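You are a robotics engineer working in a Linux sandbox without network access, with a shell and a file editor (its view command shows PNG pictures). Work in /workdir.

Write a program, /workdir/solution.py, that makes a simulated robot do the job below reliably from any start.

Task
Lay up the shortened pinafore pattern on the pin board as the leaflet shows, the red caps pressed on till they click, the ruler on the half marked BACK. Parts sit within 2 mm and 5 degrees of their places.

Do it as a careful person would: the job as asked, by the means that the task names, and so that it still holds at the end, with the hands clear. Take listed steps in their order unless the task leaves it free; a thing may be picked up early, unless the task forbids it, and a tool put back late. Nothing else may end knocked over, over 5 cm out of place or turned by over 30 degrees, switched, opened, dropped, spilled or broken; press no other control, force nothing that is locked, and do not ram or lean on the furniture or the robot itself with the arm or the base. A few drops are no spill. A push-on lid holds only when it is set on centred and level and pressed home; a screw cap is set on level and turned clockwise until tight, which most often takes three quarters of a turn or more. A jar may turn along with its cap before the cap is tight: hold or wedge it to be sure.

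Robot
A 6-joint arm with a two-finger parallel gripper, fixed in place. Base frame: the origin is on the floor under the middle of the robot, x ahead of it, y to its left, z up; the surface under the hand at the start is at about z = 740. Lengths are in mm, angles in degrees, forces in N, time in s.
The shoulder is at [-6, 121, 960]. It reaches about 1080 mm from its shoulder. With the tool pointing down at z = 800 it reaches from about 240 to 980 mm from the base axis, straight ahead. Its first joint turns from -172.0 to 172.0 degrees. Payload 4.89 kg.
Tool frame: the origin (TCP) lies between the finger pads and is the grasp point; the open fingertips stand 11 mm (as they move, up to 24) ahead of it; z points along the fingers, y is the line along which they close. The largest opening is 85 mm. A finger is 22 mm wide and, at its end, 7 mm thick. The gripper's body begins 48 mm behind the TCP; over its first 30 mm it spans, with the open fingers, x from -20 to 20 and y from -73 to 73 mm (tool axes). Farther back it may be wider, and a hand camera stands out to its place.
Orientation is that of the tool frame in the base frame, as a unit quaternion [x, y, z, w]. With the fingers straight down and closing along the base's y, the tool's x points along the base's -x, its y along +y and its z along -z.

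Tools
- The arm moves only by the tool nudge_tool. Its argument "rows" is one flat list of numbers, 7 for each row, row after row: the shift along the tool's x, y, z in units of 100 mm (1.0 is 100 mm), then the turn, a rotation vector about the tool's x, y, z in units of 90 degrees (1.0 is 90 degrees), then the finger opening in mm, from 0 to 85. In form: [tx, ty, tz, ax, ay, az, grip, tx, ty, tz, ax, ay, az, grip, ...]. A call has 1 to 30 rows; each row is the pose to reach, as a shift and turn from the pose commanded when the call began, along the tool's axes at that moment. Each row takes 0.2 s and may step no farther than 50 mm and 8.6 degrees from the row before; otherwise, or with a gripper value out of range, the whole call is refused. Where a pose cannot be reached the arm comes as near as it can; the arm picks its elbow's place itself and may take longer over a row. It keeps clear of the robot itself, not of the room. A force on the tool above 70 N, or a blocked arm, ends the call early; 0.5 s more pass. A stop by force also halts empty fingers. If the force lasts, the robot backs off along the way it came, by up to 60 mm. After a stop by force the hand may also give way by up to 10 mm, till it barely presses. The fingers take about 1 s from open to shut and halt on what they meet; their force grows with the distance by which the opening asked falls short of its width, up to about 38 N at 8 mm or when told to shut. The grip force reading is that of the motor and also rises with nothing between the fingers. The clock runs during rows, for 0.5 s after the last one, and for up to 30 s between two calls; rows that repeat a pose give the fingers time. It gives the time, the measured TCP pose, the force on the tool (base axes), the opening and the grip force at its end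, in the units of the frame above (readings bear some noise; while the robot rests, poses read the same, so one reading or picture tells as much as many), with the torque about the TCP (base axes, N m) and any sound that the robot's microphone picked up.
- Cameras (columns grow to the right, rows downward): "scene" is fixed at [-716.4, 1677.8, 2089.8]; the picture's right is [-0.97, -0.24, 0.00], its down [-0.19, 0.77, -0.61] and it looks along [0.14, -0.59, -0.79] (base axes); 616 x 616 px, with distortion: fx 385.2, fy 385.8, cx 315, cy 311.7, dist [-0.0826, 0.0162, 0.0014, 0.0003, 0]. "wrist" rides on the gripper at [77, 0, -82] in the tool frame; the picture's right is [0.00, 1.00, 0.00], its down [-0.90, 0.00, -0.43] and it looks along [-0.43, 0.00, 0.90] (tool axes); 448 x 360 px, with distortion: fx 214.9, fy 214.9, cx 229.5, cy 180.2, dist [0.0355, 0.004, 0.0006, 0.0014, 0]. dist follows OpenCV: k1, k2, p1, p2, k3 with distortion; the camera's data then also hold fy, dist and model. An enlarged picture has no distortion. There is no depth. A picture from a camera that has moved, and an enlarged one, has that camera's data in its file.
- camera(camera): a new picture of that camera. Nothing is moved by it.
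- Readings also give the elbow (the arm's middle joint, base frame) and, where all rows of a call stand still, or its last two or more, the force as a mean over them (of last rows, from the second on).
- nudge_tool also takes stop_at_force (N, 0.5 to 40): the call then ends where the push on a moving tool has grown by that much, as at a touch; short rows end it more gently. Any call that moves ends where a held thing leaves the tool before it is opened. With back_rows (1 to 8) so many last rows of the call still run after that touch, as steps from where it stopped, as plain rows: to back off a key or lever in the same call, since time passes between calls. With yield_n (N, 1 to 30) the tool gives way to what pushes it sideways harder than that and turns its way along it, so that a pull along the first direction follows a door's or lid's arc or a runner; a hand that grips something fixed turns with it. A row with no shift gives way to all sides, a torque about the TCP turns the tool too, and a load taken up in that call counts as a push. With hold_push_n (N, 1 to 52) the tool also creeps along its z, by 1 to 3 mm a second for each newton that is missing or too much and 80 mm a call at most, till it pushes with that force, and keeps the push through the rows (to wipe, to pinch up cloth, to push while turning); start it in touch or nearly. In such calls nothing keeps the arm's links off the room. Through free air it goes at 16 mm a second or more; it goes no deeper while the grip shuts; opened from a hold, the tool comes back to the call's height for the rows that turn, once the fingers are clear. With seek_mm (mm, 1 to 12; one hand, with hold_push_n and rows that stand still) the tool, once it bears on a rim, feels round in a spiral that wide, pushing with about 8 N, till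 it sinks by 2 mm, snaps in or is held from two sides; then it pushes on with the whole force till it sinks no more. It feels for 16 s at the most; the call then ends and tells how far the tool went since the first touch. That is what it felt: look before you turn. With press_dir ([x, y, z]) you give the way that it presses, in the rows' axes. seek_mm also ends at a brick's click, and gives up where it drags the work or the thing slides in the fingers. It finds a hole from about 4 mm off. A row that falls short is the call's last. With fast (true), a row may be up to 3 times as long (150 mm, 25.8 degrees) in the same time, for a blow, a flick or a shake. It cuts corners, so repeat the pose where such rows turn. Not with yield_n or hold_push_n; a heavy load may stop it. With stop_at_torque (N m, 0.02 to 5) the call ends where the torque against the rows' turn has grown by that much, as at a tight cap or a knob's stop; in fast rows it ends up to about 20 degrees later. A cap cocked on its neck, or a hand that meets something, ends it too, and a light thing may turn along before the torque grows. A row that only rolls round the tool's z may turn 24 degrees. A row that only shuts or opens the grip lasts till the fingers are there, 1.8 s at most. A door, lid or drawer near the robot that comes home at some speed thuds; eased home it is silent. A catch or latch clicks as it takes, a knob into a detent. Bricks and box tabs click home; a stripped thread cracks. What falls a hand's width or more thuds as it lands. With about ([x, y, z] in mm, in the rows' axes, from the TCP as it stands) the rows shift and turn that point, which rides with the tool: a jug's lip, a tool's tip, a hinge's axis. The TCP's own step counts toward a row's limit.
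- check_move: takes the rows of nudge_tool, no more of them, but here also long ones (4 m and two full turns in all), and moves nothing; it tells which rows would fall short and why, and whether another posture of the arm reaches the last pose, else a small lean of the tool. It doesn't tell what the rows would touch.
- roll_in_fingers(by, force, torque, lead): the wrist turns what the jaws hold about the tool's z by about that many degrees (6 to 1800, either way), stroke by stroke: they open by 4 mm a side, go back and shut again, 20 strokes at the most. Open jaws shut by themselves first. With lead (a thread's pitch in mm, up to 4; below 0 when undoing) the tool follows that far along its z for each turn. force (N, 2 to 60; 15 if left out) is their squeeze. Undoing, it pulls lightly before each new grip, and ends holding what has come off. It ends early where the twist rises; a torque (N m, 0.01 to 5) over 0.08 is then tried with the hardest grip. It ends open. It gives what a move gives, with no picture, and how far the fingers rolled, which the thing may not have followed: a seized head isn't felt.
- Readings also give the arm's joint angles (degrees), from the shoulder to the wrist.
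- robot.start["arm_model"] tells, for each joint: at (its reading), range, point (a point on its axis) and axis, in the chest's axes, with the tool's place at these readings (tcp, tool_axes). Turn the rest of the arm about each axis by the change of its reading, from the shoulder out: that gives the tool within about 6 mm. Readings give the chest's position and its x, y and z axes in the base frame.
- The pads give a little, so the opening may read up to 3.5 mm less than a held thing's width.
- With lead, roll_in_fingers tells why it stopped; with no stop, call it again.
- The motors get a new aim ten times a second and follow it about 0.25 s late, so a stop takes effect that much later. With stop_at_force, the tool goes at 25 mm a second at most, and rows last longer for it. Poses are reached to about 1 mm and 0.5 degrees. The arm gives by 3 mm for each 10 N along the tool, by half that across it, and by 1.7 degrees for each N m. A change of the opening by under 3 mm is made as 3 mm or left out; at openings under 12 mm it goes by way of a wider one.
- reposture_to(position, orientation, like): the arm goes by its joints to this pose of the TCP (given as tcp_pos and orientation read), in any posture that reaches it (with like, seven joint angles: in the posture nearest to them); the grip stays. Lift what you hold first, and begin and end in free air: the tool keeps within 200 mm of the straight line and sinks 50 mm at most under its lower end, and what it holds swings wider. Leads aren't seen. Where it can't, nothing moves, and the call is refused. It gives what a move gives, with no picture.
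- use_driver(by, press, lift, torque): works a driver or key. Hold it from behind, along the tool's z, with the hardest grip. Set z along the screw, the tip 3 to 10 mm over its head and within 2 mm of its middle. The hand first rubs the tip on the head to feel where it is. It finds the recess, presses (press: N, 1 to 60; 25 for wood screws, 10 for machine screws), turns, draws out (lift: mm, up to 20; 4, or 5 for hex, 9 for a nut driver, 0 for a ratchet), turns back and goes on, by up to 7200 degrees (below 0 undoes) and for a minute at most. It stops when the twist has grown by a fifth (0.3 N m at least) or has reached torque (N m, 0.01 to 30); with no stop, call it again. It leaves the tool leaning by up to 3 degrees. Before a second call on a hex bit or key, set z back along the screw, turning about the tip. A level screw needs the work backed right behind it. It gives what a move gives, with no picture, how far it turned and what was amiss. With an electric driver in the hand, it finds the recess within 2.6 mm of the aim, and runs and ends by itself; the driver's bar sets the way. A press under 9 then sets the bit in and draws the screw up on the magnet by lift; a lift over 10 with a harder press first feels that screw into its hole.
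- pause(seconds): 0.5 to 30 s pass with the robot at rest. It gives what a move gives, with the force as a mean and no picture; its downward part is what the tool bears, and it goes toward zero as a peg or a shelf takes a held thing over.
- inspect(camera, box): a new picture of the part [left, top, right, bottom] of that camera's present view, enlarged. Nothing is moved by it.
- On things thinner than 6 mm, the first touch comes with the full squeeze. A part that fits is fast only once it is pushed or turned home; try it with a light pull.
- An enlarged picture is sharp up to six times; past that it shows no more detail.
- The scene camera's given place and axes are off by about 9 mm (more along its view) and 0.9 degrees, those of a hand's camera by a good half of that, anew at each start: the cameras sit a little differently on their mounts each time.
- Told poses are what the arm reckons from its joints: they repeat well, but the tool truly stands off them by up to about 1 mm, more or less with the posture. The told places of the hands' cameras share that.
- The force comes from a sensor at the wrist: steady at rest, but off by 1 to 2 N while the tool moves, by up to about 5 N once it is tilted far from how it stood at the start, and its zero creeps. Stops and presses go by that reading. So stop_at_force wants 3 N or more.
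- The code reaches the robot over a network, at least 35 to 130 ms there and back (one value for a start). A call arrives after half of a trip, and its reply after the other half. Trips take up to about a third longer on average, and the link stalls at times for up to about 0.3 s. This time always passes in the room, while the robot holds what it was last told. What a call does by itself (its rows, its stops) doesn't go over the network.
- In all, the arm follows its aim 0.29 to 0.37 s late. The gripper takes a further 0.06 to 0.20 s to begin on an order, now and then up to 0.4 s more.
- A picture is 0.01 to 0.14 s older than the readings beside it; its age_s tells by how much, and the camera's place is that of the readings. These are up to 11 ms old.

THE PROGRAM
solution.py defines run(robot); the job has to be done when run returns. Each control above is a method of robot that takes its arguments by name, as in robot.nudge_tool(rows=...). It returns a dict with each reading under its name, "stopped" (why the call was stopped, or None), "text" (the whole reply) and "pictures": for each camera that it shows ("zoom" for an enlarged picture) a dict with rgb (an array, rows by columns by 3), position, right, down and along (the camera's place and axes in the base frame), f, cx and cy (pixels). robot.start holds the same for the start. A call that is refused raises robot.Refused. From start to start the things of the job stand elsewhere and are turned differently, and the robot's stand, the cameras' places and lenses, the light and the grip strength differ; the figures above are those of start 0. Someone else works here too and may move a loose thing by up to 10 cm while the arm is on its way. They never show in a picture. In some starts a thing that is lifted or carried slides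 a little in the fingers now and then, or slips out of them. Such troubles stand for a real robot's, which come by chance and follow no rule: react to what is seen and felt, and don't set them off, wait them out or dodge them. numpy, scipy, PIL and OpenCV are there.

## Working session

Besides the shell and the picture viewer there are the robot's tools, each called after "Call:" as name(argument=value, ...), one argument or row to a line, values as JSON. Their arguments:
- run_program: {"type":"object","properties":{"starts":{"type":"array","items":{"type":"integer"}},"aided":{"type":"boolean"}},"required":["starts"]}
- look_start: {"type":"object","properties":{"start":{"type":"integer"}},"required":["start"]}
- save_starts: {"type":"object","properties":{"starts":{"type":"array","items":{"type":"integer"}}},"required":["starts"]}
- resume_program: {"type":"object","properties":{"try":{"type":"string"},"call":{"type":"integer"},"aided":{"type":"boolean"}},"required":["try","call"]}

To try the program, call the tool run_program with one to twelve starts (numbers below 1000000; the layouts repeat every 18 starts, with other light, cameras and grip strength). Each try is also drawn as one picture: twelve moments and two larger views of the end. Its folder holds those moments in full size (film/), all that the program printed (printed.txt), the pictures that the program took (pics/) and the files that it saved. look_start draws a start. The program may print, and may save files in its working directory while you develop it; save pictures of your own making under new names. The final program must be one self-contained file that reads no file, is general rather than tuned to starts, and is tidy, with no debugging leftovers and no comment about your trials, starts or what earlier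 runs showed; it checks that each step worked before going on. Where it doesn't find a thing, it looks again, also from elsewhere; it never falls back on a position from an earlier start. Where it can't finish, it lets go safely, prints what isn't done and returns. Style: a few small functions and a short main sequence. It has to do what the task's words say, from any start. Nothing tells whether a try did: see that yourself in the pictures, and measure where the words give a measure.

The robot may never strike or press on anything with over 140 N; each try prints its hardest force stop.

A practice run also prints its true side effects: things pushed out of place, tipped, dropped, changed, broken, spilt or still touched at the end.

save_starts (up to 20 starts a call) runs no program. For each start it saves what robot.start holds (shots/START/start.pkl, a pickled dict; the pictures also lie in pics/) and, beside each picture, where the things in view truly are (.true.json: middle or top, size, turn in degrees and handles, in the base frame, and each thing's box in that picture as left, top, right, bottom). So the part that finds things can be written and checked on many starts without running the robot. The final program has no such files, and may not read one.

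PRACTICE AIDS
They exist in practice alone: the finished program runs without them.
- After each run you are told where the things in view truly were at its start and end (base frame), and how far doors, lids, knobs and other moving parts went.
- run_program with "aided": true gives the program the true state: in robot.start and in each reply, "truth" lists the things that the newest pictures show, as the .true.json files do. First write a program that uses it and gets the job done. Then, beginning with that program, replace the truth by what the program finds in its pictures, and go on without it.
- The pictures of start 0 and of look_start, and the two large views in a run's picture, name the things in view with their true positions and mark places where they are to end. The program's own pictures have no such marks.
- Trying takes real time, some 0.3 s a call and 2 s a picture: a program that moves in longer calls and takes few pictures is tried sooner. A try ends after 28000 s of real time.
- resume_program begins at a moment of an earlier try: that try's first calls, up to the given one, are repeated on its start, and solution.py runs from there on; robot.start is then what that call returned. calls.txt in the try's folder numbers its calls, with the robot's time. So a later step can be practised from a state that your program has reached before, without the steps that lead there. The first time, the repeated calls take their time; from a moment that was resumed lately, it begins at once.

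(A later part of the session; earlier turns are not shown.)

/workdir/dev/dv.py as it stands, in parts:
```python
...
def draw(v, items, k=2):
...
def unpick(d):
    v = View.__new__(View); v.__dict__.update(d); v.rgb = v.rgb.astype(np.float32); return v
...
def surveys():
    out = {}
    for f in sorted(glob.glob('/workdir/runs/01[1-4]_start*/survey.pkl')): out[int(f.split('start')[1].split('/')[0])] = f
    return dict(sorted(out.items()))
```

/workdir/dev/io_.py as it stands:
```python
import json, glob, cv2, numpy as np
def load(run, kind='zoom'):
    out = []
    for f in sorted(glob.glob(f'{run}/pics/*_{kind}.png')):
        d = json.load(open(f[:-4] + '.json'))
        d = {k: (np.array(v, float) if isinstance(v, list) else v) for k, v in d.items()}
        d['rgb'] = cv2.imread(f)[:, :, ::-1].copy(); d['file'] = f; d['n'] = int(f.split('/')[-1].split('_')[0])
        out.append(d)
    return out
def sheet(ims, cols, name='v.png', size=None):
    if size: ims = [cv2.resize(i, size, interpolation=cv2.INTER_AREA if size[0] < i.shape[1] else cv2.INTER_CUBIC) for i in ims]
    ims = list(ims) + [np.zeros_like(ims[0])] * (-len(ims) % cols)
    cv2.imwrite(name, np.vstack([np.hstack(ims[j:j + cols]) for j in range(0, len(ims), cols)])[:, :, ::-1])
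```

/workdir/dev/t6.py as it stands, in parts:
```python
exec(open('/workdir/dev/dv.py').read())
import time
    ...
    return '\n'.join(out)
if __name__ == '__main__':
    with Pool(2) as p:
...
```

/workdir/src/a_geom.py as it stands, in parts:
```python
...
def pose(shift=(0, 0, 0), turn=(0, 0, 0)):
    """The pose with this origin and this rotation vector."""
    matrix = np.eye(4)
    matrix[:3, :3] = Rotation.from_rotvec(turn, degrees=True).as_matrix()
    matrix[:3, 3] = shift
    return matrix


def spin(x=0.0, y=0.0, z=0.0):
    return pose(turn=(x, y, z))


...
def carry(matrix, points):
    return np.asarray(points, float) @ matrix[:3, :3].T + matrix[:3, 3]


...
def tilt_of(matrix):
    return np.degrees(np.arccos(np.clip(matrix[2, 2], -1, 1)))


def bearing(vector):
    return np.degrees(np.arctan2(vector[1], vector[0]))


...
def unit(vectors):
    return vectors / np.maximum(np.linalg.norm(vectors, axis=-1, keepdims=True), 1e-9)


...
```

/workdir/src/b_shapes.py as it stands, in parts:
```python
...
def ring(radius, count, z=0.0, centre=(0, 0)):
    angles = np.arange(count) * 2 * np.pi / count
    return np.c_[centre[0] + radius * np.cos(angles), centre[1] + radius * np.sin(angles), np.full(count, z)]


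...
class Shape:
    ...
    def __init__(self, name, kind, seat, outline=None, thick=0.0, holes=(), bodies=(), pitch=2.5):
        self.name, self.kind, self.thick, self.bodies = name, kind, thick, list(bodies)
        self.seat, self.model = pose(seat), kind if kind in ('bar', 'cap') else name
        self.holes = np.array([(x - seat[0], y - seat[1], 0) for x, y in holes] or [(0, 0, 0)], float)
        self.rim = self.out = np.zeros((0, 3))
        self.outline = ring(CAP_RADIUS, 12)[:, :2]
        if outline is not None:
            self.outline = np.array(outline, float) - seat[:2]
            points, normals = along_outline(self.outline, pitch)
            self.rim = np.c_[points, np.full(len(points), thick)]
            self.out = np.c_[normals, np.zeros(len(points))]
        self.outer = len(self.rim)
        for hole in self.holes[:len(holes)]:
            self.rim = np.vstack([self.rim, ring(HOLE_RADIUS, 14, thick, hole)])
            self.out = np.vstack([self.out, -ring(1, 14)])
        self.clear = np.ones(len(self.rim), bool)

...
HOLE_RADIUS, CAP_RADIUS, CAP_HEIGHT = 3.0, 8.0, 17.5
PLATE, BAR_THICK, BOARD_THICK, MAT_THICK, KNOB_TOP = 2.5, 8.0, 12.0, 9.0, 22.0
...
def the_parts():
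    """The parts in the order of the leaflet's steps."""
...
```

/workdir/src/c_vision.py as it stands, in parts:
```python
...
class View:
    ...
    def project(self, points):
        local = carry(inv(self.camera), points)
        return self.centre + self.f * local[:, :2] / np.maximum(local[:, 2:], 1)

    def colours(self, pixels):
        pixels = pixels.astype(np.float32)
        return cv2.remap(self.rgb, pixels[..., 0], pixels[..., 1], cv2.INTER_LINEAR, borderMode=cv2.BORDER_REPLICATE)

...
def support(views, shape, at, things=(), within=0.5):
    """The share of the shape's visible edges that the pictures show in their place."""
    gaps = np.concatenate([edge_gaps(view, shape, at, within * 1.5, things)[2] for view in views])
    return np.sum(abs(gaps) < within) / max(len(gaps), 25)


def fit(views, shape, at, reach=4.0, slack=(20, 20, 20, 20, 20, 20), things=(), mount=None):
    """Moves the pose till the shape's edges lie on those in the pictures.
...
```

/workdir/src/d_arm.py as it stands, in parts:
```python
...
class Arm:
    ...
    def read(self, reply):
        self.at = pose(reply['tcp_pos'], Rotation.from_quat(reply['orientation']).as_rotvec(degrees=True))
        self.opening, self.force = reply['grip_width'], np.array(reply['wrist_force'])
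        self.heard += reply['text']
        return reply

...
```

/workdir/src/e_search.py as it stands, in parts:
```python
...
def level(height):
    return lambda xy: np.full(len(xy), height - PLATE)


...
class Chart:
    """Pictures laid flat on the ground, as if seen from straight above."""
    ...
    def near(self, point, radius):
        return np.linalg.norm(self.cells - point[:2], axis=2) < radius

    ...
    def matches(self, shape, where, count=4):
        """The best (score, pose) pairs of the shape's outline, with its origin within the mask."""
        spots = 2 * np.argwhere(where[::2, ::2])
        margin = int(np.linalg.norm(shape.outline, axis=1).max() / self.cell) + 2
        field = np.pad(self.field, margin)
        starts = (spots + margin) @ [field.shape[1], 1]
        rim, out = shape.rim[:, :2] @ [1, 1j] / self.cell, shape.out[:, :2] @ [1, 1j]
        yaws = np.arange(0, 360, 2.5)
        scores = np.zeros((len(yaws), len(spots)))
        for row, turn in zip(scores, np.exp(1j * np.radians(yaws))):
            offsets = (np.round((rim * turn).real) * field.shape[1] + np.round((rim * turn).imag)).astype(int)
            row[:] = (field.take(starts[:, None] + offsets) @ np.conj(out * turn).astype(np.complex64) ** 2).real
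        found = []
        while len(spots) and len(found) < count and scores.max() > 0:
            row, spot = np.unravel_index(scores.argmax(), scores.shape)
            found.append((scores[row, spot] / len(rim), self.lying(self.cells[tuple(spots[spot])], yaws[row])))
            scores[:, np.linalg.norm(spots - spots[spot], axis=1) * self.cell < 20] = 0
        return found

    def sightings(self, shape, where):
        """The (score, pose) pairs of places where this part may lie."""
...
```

Call:
run_program(
  starts=[16],
  aided=true,
)

```text
start 16: the program ran to its end; ended at 105 s after 90 calls; force stops 0; side effects: none; picture: runs/014_start16/film.png
truly, at the start (base frame, mm): pin board middle [645.0, 410.0, 767.0], turned -90.0 degrees; back bodice template middle [711.0, 178.0, 760.0], turned -94.0 degrees; back skirt template middle [553.0, 163.0, 760.0], turned -87.0 degrees; back side strip middle [703.0, 104.0, 760.0], turned -112.0 degrees; joining bar middle [525.0, -76.0, 744.0], turned -75.0 degrees; front bodice template middle [711.0, 642.0, 760.0], turned -86.0 degrees; front skirt template middle [553.0, 657.0, 760.0], turned -93.0 degrees; front side strip middle [703.0, 715.0, 760.0], turned -68.0 degrees; joining bar middle [325.0, 698.0, 744.0], turned -172.0 degrees; seam ruler middle [705.0, 42.0, 760.0], turned -90.0 degrees; press cap middle [448.0, 45.0, 749.0], turned -17.0 degrees
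truly, at the end (base frame, mm): pin board middle [645.0, 410.0, 767.0], turned -90.0 degrees; back bodice template middle [711.0, 178.0, 760.0], turned -94.0 degrees; back skirt template middle [553.0, 163.0, 760.0], turned -87.0 degrees; back side strip middle [703.0, 104.0, 760.0], turned -112.0 degrees; front bodice template middle [711.0, 642.0, 760.0], turned -86.0 degrees; front skirt template middle [553.0, 657.0, 760.0], turned -93.0 degrees; front side strip middle [703.0, 715.0, 760.0], turned -68.0 degrees; joining bar middle [325.0, 698.0, 744.0], turned -172.0 degrees; press cap middle [638.0, 819.0, 749.0], turned -94.0 degrees; goods board middle [535.0, 830.0, 504.0], turned -90.0 degrees; binding reel middle [465.0, 875.0, 520.0], turned -90.0 degrees
truly, parts that move: brown carton back bottom flap turns from 90 (shut) to 0 (open) degrees: 0 at the start, 0 to 0 on the way, 0 at the end
board [644.7 409.7 749.4] [ -0.23   0.22 -90.14] mount [ -2.5   1.7 -10.2] [-0.   -0.18  0.49] 0.77
```

```bash
cd /workdir && cat >> src/e_search.py <<'EOF'
def crossing(eyes, points):
    """The point nearest to the lines of sight from the eyes through the points."""
    across = [np.eye(3) - np.outer(way, way) for way in unit(np.array(points) - eyes)]
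    return np.linalg.solve(sum(across), sum(matrix @ eye for matrix, eye in zip(across, eyes)))


def best_fit(views, shape, starts, things=(), slack=(20, 20, 20, 20, 20, 20)):
    """The best supported (support, pose) pair of the fits from these starts."""
    best = (0.0, starts[0])
    for start in starts:
        at = fit(views, shape, fit(views, shape, start, 4, slack, things), 1.5, slack, things)
        best = max(best, (support(views, shape, at, things), at), key=lambda pair: pair[0])
        if best[0] > 0.9:
            break
    return best


def measure(views, shape, near):
    """The (support, pose) pair of a part that lies anyhow near that pose, from two close views."""
    seen = []
    for view in views:
        chart = Chart([view], near[:3, 3], [shape.radius + 35] * 2, level(near[2, 3] + PLATE))
        found = chart.sightings(shape, chart.near(near[:3, 3], 35))
        if not found:
            return 0.0, near
        seen.append(max(found, key=lambda pair: pair[0] - np.linalg.norm((pair[1] - near)[:3, 3]) / 1000)[1])
    middle = crossing([view.camera[:3, 3] for view in views], [at[:3, 3] + [0, 0, PLATE] for at in seen])
    if shape.kind == 'cap':
        turns, below = [np.eye(4)] + [spin(z=yaw) @ spin(y=90) for yaw in range(0, 180, 30)], CAP_HEIGHT / 2
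    else:
        tilts = [np.zeros(3), *ring(16, 8), *ring(32, 8)]
        turns, below = [pose(turn=tilt) @ spin(z=bearing(seen[0][:3, 0])) for tilt in tilts], shape.thick
    return best_fit(views, shape, [pose(middle) @ turn @ pose((0, 0, -below)) for turn in turns])


def bore_shade(views, at):
    """How bright the middle of the cap's face at this pose is against its brim."""
    middle, brim = ([view.colours(view.project(carry(at, ring(radius, 12)))[None])[0, :, 0] for view in views]
                    for radius in (1.2, 5.5))
    return np.median(middle) / np.median(brim)


EOF
python3 - <<'EOF'
s = open('/workdir/src/b_shapes.py').read()
s = s.replace("""        self.outer = len(self.rim)
""", """        self.outer, self.radius = len(self.rim), np.linalg.norm(self.outline, axis=1).max()
""")
open('/workdir/src/b_shapes.py','w').write(s)
s = open('/workdir/src/e_search.py').read()
s = s.replace("margin = int(np.linalg.norm(shape.outline, axis=1).max() / self.cell) + 2", "margin = int(shape.radius / self.cell) + 2")
open('/workdir/src/e_search.py','w').write(s)
EOF
cat > dev/t7.py <<'EOF'
exec(open('/workdir/dev/dv.py').read())
import time
from multiprocessing import Pool
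M = {p.model:p for p in the_parts()}
def job(n):
    d = pickle.load(open(surveys()[n],'rb')); out=[]; ims=[]
    for t, vs in d['close']:
        V = [unpick(v) for v in vs]
        if len(V)<2: out.append(f'{n} {t["name"]} views {len(V)}'); continue
        key = t['name'].replace(' template','').replace('press cap','cap').replace('joining bar','bar'); sh = M[key]
        t0=time.process_time()
        s, at = measure(V, sh, pose(np.r_[t['centre'][:2], 740]+[4,-4,0]))
        c = carry(at, [(0,0,CAP_HEIGHT/2 if key=='cap' else 4 if key=='bar' else 11)])[0]
        ex = ''
        if key=='cap': ex = f'shade {bore_shade(V, at@pose((0,0,CAP_HEIGHT))):.2f} axis {at[:3,2]}'
        out.append(f"{n} {key} {t['centre']} tilt {t['tilt']} | s {s:.2f} d {c-t['centre']} tilt {tilt_of(at):.1f} cpu {time.process_time()-t0:.1f} {ex}")
        ims.append((s, draw(V[0], [(sh,at)], 1)))
    return out, ims
if __name__ == '__main__':
    I=[]
    with Pool(2) as p:
        for r,ims in p.imap(job, list(surveys())):
            for l in r: print(l, flush=True)
            I+=ims
    I.sort(key=lambda x:x[0]); sheet([i for s,i in I[:12]],3,'v.png',(448,358))
EOF
time OMP_NUM_THREADS=1 python3 dev/t7.py 2>&1
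```

```text
0 seam ruler [608.0, -202.0, 755.0] tilt 33 | s 0.77 d [-1.26  0.31  1.39] tilt 31.9 cpu 2.0 
0 back skirt [425.0, -125.0, 756.0] tilt 5 | s 0.76 d [10.88  5.78  0.89] tilt 5.2 cpu 2.1 
1 back skirt [462.0, -124.0, 751.0] tilt 0 | s 1.00 d [13.57 -3.75  1.33] tilt 0.4 cpu 0.2 
1 cap [620.0, -99.0, 748.0] tilt 87 | s 0.82 d [0.62 1.13 0.09] tilt 91.3 cpu 0.8 shade 1.11 axis [-0.01  1.   -0.02]
1 front side strip [764.0, 687.0, 760.0] tilt 0 | s 0.92 d [-1.76  0.79  1.74] tilt 0.5 cpu 0.3 
1 bar [610.0, 722.0, 750.0] tilt 14 | s 1.00 d [ 0.63 -0.1   1.08] tilt 14.6 cpu 0.1 
2 front side strip [853.0, 566.0, 760.0] tilt 0 | s 0.88 d [2.02 2.5  1.47] tilt 0.4 cpu 2.3 
2 cap [782.0, 653.0, 758.0] tilt 0 | s 0.98 d [0.32 0.79 1.05] tilt 0.7 cpu 0.1 shade 1.02 axis [0.01 0.01 1.  ]
3 front skirt [500.0, 466.0, 757.0] tilt 8 | s 1.00 d [ -4.64 -10.89   0.12] tilt 8.3 cpu 0.2 
3 bar [523.0, 567.0, 753.0] tilt 17 | s 1.00 d [0.18 0.42 0.71] tilt 17.7 cpu 0.1 
3 front side strip [821.0, 592.0, 760.0] tilt 0 | s 0.92 d [ 1.55 -2.3   1.57] tilt 0.3 cpu 0.3 
4 back skirt [568.0, -83.0, 751.0] tilt 0 | s 0.93 d [-7.74 -8.78  0.4 ] tilt 0.3 cpu 0.2 
4 cap [455.0, 136.0, 748.0] tilt 87 | s 0.90 d [ 1.21  0.27 -0.08] tilt 91.3 cpu 0.7 shade 1.07 axis [ 1.   -0.03 -0.02]
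4 front side strip [723.0, 805.0, 760.0] tilt 0 | s 0.88 d [2.71 0.93 0.2 ] tilt 0.9 cpu 2.4 
5 cap [674.0, -108.0, 748.0] tilt 87 | s 0.88 d [ 0.5   0.91 -0.01] tilt 93.4 cpu 0.7 shade 1.08 axis [ 0.14  0.99 -0.06]
5 cap [628.0, -104.0, 748.0] tilt 90 | s 0.93 d [0.77 0.38 0.09] tilt 93.3 cpu 0.5 shade 1.17 axis [ 0.02  1.   -0.06]
5 back skirt [481.0, 85.0, 751.0] tilt 0 | s 0.86 d [-7.27 10.21  0.67] tilt 0.3 cpu 2.1 
5 front side strip [851.0, 690.0, 760.0] tilt 0 | s 0.86 d [-2.02 -3.64  0.75] tilt 0.5 cpu 2.5 
5 bar [570.0, 721.0, 749.0] tilt 36 | s 0.99 d [-0.24 -0.27 -0.2 ] tilt 35.7 cpu 1.0 
5 cap [714.0, 724.0, 749.0] tilt 0 | s 1.00 d [-0.46 -0.24  0.13] tilt 1.4 cpu 0.1 shade 1.01 axis [-0.01 -0.02  1.  ]
6 back skirt [434.0, -69.0, 756.0] tilt 6 | s 0.70 d [ 8.69 -8.58  1.61] tilt 8.3 cpu 2.1 
7 back skirt [582.0, -184.0, 751.0] tilt 0 | s 1.00 d [12.87  4.42  1.49] tilt 0.4 cpu 0.2 
7 front skirt [504.0, 695.0, 757.0] tilt 8 | s 1.00 d [ -1.91 -10.75   2.16] tilt 8.0 cpu 0.2 
7 cap [658.0, 720.0, 748.0] tilt 89 | s 0.84 d [-0.55  1.8   0.43] tilt 87.5 cpu 0.5 shade 1.03 axis [-0.02  1.    0.04]
8 seam ruler [740.0, -104.0, 755.0] tilt 32 | s 0.84 d [0.1  0.89 0.39] tilt 31.4 cpu 1.7 
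8 cap [464.0, -47.0, 748.0] tilt 87 | s 0.92 d [0.17 0.9  0.47] tilt 90.5 cpu 0.2 shade 1.14 axis [ 1.   -0.06 -0.01]
8 back skirt [429.0, 68.0, 756.0] tilt 4 | s 0.99 d [-12.73   4.01   0.18] tilt 4.0 cpu 0.2 
9 seam ruler [756.0, -147.0, 758.0] tilt 25 | s 0.92 d [ 0.51 -0.69  0.63] tilt 24.6 cpu 0.3 
9 bar [506.0, 516.0, 749.0] tilt 11 | s 1.00 d [ 0.61 -0.4   0.49] tilt 11.2 cpu 0.2 
10 front side strip [669.0, 718.0, 759.0] tilt 7 | s 0.92 d [-1.92  2.9   1.3 ] tilt 6.6 cpu 0.3 
11 front side strip [781.0, 781.0, 760.0] tilt 0 | s 0.83 d [ 2.98 -1.95  0.62] tilt 0.8 cpu 2.3 
12 front side strip [703.0, 715.0, 760.0] tilt 0 | s 0.90 d [1.56 2.7  0.57] tilt 0.9 cpu 0.4 
12 cap [655.0, 820.0, 749.0] tilt 0 | s 0.83 d [-0.5  -0.13  0.08] tilt 0.7 cpu 0.7 shade 1.02 axis [-0.01 -0.01  1.  ]
13 seam ruler [617.0, -154.0, 751.0] tilt 0 | s 0.80 d [ 0.68 -0.35  0.88] tilt 0.6 cpu 2.2 
13 back skirt [439.0, 42.0, 756.0] tilt 7 | s 0.98 d [  6.93 -10.87   1.68] tilt 6.6 cpu 0.2 
13 bar [469.0, 631.0, 751.0] tilt 20 | s 1.00 d [ 0.72 -0.5   0.81] tilt 19.8 cpu 0.1 
14 back skirt [366.0, 76.0, 751.0] tilt 0 | s 0.99 d [-6.98 10.19  0.36] tilt 0.3 cpu 0.2 
14 front skirt [453.0, 551.0, 757.0] tilt 9 | s 1.00 d [ -6.54 -11.49  -0.32] tilt 9.1 cpu 0.2 
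14 cap [549.0, 728.0, 748.0] tilt 87 | s 0.96 d [ 0.33 -0.23 -0.6 ] tilt 87.4 cpu 0.5 shade 0.94 axis [0.05 1.   0.05]
15 front side strip [745.0, 680.0, 760.0] tilt 0 | s 0.53 d [-1.3  -5.2   4.68] tilt 5.1 cpu 2.1 
16 cap [448.0, 45.0, 749.0] tilt 180 | s 0.97 d [-0.55  0.29  2.13] tilt 0.5 cpu 0.1 shade 0.29 axis [-0.01  0.    1.  ]
16 front side strip [703.0, 715.0, 760.0] tilt 0 | s 0.93 d [1.04 2.45 0.88] tilt 0.8 cpu 0.3 
16 cap [638.0, 819.0, 749.0] tilt 0 | s 0.81 d [-0.9  -0.34  0.04] tilt 0.8 cpu 0.7 shade 0.99 axis [-0.01 -0.01  1.  ]
17 back skirt [393.0, 104.0, 751.0] tilt 0 | s 0.87 d [10.31  6.28  0.63] tilt 0.2 cpu 2.1 
17 front skirt [424.0, 577.0, 755.0] tilt 5 | s 0.85 d [9.61 7.81 1.38] tilt 7.1 cpu 2.1 
17 front side strip [735.0, 702.0, 760.0] tilt 0 | s 0.61 d [ 2.02 -0.67  0.  ] tilt 5.0 cpu 2.3 
real	0m25.327s
user	0m41.852s
sys	0m0.651s
```

View /workdir/v.png

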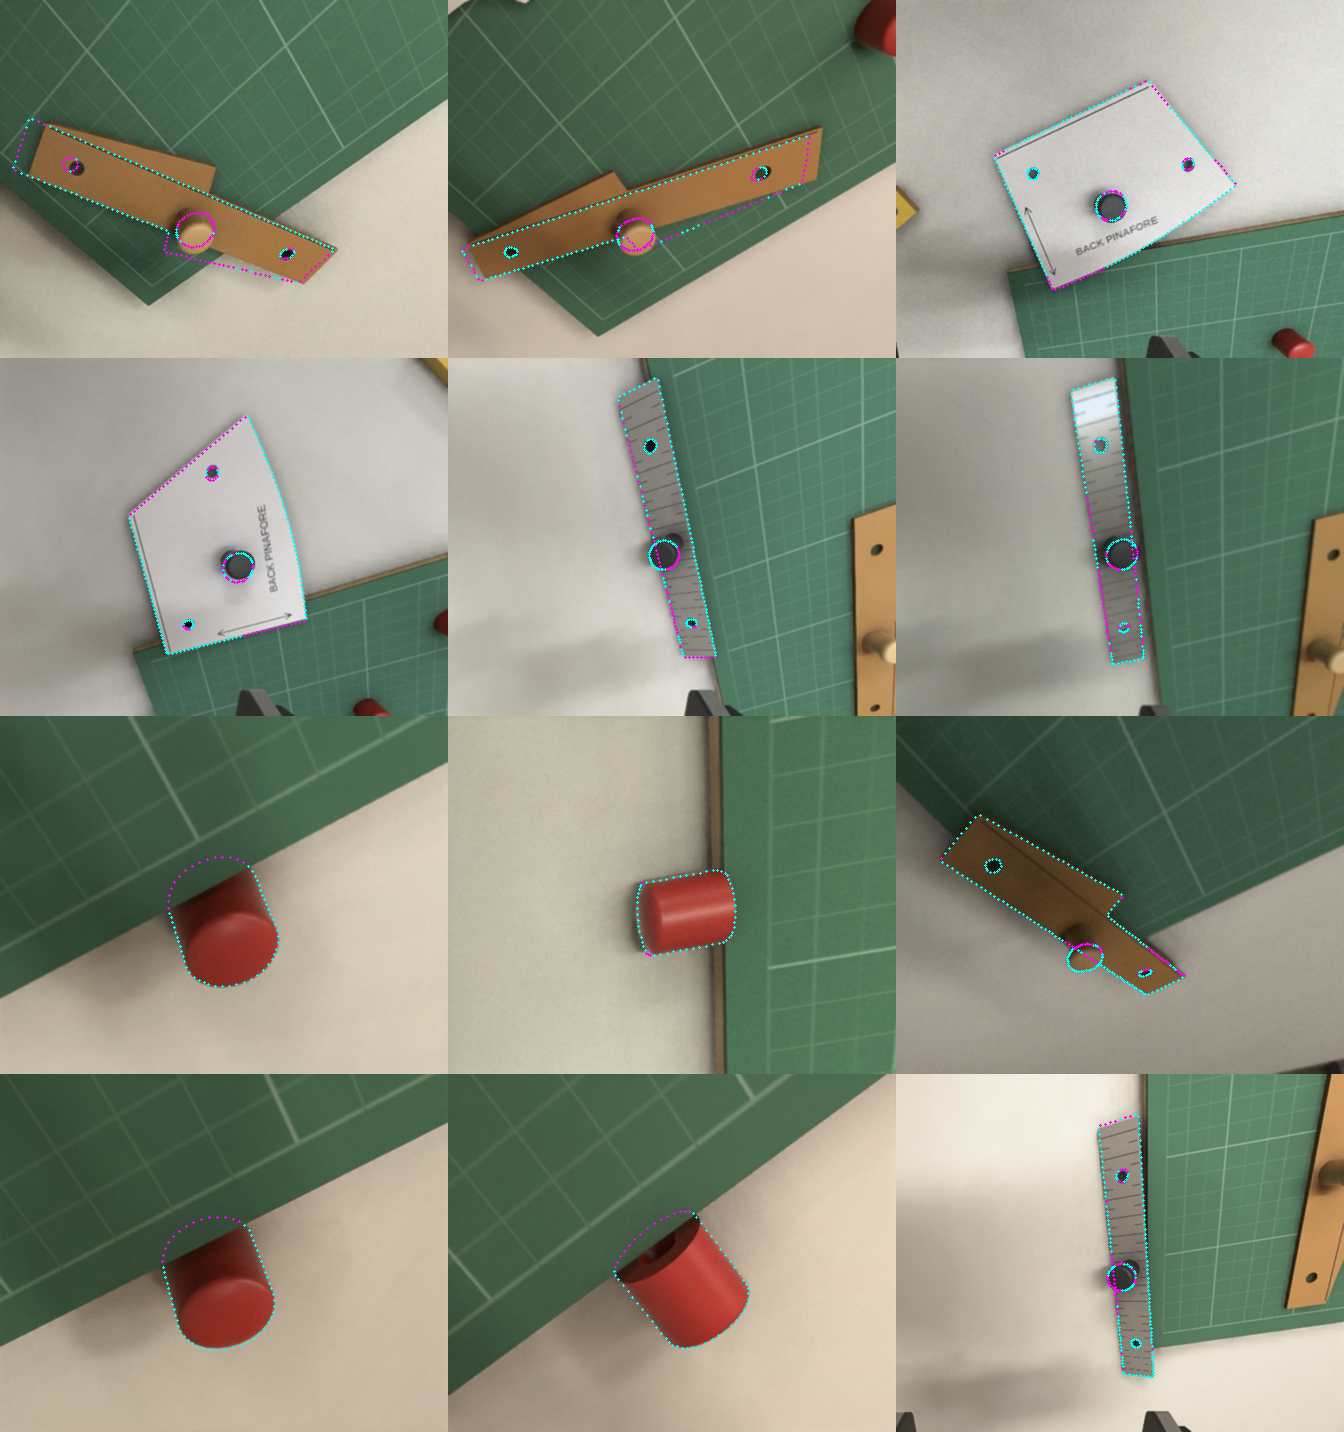

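```bash
cd /workdir && python3 - <<'EOF'
s = open('src/e_search.py').read()
s = s.replace('''        tilts = [np.zeros(3), *ring(16, 8), *ring(32, 8)]
        turns, below = [pose(turn=tilt) @ spin(z=bearing(seen[0][:3, 0])) for tilt in tilts], shape.thick
''', '''        yaws = bearing(seen[0][:3, 0]) + np.array([0, 180] if shape.kind == 'strip' else [0])
        tilts = [np.zeros(3), *ring(7, 4), *ring(18, 8), *ring(32, 8)]
        turns, below = [pose(turn=tilt) @ spin(z=yaw) for tilt in tilts for yaw in yaws], shape.thick
''')
s = s.replace("fit(views, shape, start, 4, slack, things)", "fit(views, shape, start, 5, slack, things)")
a = s.index('def bore_shade')
s = s[:a] + '''def shows_bore(views, face):
    """Whether the cap's face at this pose is dark in its middle."""
    shades = []
    for radius in (2.0, 5.6):
        points = carry(face, ring(radius, 12))
        upper = points[np.argsort(points[:, 2])[-4:]]
        shades.append(np.median([view.colours(view.project(upper)[None])[0, :, 0] for view in views]))
    return shades[0] < 0.72 * shades[1]


'''
open('src/e_search.py','w').write(s)
s = open('dev/t7.py').read()
s = s.replace("shade {bore_shade(V, at@pose((0,0,CAP_HEIGHT))):.2f}", "bore {shows_bore(V, at@pose((0,0,CAP_HEIGHT)))}")
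open('dev/t7.py','w').write(s)
EOF
OMP_NUM_THREADS=1 python3 dev/t7.py 2>&1 | grep -E "strip|skirt|ruler|True"; ls runs/009_start16/pics | head -30
```

```text
0 seam ruler [608.0, -202.0, 755.0] tilt 33 | s 0.78 d [-1.26  0.31  1.38] tilt 31.9 cpu 2.7 
0 back skirt [425.0, -125.0, 756.0] tilt 5 | s 0.76 d [9.86 6.21 1.93] tilt 4.8 cpu 2.6 
1 back skirt [462.0, -124.0, 751.0] tilt 0 | s 1.00 d [13.57 -3.75  1.33] tilt 0.4 cpu 0.2 
1 front side strip [764.0, 687.0, 760.0] tilt 0 | s 0.92 d [-1.76  0.79  1.73] tilt 0.5 cpu 0.3 
2 front side strip [853.0, 566.0, 760.0] tilt 0 | s 0.91 d [1.98 2.39 1.7 ] tilt 0.2 cpu 0.8 
3 front skirt [500.0, 466.0, 757.0] tilt 8 | s 1.00 d [ -4.64 -10.87   0.12] tilt 8.3 cpu 0.2 
3 front side strip [821.0, 592.0, 760.0] tilt 0 | s 0.91 d [ 1.55 -2.3   1.57] tilt 0.3 cpu 0.3 
4 back skirt [568.0, -83.0, 751.0] tilt 0 | s 0.93 d [-7.74 -8.78  0.4 ] tilt 0.3 cpu 0.2 
4 front side strip [723.0, 805.0, 760.0] tilt 0 | s 0.88 d [2.7  0.92 0.2 ] tilt 1.0 cpu 5.1 
5 back skirt [481.0, 85.0, 751.0] tilt 0 | s 0.85 d [-7.27 10.22  0.66] tilt 0.3 cpu 2.6 
5 front side strip [851.0, 690.0, 760.0] tilt 0 | s 0.87 d [-1.8  -3.58  0.75] tilt 0.6 cpu 5.3 
6 back skirt [434.0, -69.0, 756.0] tilt 6 | s 0.71 d [ 9.33 -8.49  1.61] tilt 5.8 cpu 2.7 
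7 back skirt [582.0, -184.0, 751.0] tilt 0 | s 1.00 d [12.87  4.42  1.49] tilt 0.4 cpu 0.2 
7 front skirt [504.0, 695.0, 757.0] tilt 8 | s 1.00 d [ -1.92 -10.75   2.16] tilt 8.0 cpu 0.2 
8 seam ruler [740.0, -104.0, 755.0] tilt 32 | s 0.84 d [0.1  0.89 0.39] tilt 31.4 cpu 2.5 
8 back skirt [429.0, 68.0, 756.0] tilt 4 | s 0.99 d [-12.73   4.01   0.18] tilt 4.0 cpu 0.2 
9 seam ruler [756.0, -147.0, 758.0] tilt 25 | s 0.92 d [ 0.51 -0.69  0.63] tilt 24.6 cpu 0.8 
10 front side strip [669.0, 718.0, 759.0] tilt 7 | s 0.94 d [-1.96  2.88  1.57] tilt 7.0 cpu 0.3 
11 front side strip [781.0, 781.0, 760.0] tilt 0 | s 0.84 d [ 2.98 -1.95  0.62] tilt 0.8 cpu 5.0 
12 front side strip [703.0, 715.0, 760.0] tilt 0 | s 0.90 d [1.56 2.7  0.57] tilt 0.9 cpu 0.3 
13 seam ruler [617.0, -154.0, 751.0] tilt 0 | s 0.80 d [ 0.67 -0.31  0.9 ] tilt 0.5 cpu 2.7 
13 back skirt [439.0, 42.0, 756.0] tilt 7 | s 0.98 d [  6.93 -10.87   1.68] tilt 6.6 cpu 0.2 
14 back skirt [366.0, 76.0, 751.0] tilt 0 | s 0.99 d [-6.98 10.19  0.36] tilt 0.3 cpu 0.2 
14 front skirt [453.0, 551.0, 757.0] tilt 9 | s 1.00 d [ -6.54 -11.49  -0.32] tilt 9.1 cpu 0.2 
15 front side strip [745.0, 680.0, 760.0] tilt 0 | s 0.92 d [ 1.97 -0.19  1.65] tilt 0.1 cpu 0.4 
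16 cap [448.0, 45.0, 749.0] tilt 180 | s 0.97 d [-0.53  0.28  2.12] tilt 0.5 cpu 0.1 bore True axis [-0.01  0.    1.  ]
16 front side strip [703.0, 715.0, 760.0] tilt 0 | s 0.93 d [1.04 2.45 0.88] tilt 0.8 cpu 0.3 
17 back skirt [393.0, 104.0, 751.0] tilt 0 | s 0.89 d [10.39  6.28  0.61] tilt 0.2 cpu 2.6 
17 front skirt [424.0, 577.0, 755.0] tilt 5 | s 0.90 d [9.67 7.56 2.44] tilt 5.0 cpu 0.4 
17 front side strip [735.0, 702.0, 760.0] tilt 0 | s 0.92 d [2.74 1.6  1.28] tilt 0.8 cpu 0.4 
000_scene.json
000_scene.png
000_wrist.json
000_wrist.png
005_wrist.json
005_wrist.png
006_zoom.json
006_zoom.png
009_wrist.json
009_wrist.png
010_zoom.json
010_zoom.png
014_wrist.json
014_wrist.png
015_zoom.json
015_zoom.png
016_zoom.json
016_zoom.png
017_zoom.json
017_zoom.png
022_wrist.json
022_wrist.png
023_zoom.json
023_zoom.png
024_zoom.json
024_zoom.png
029_wrist.json
029_wrist.png
032_zoom.json
032_zoom.png
```

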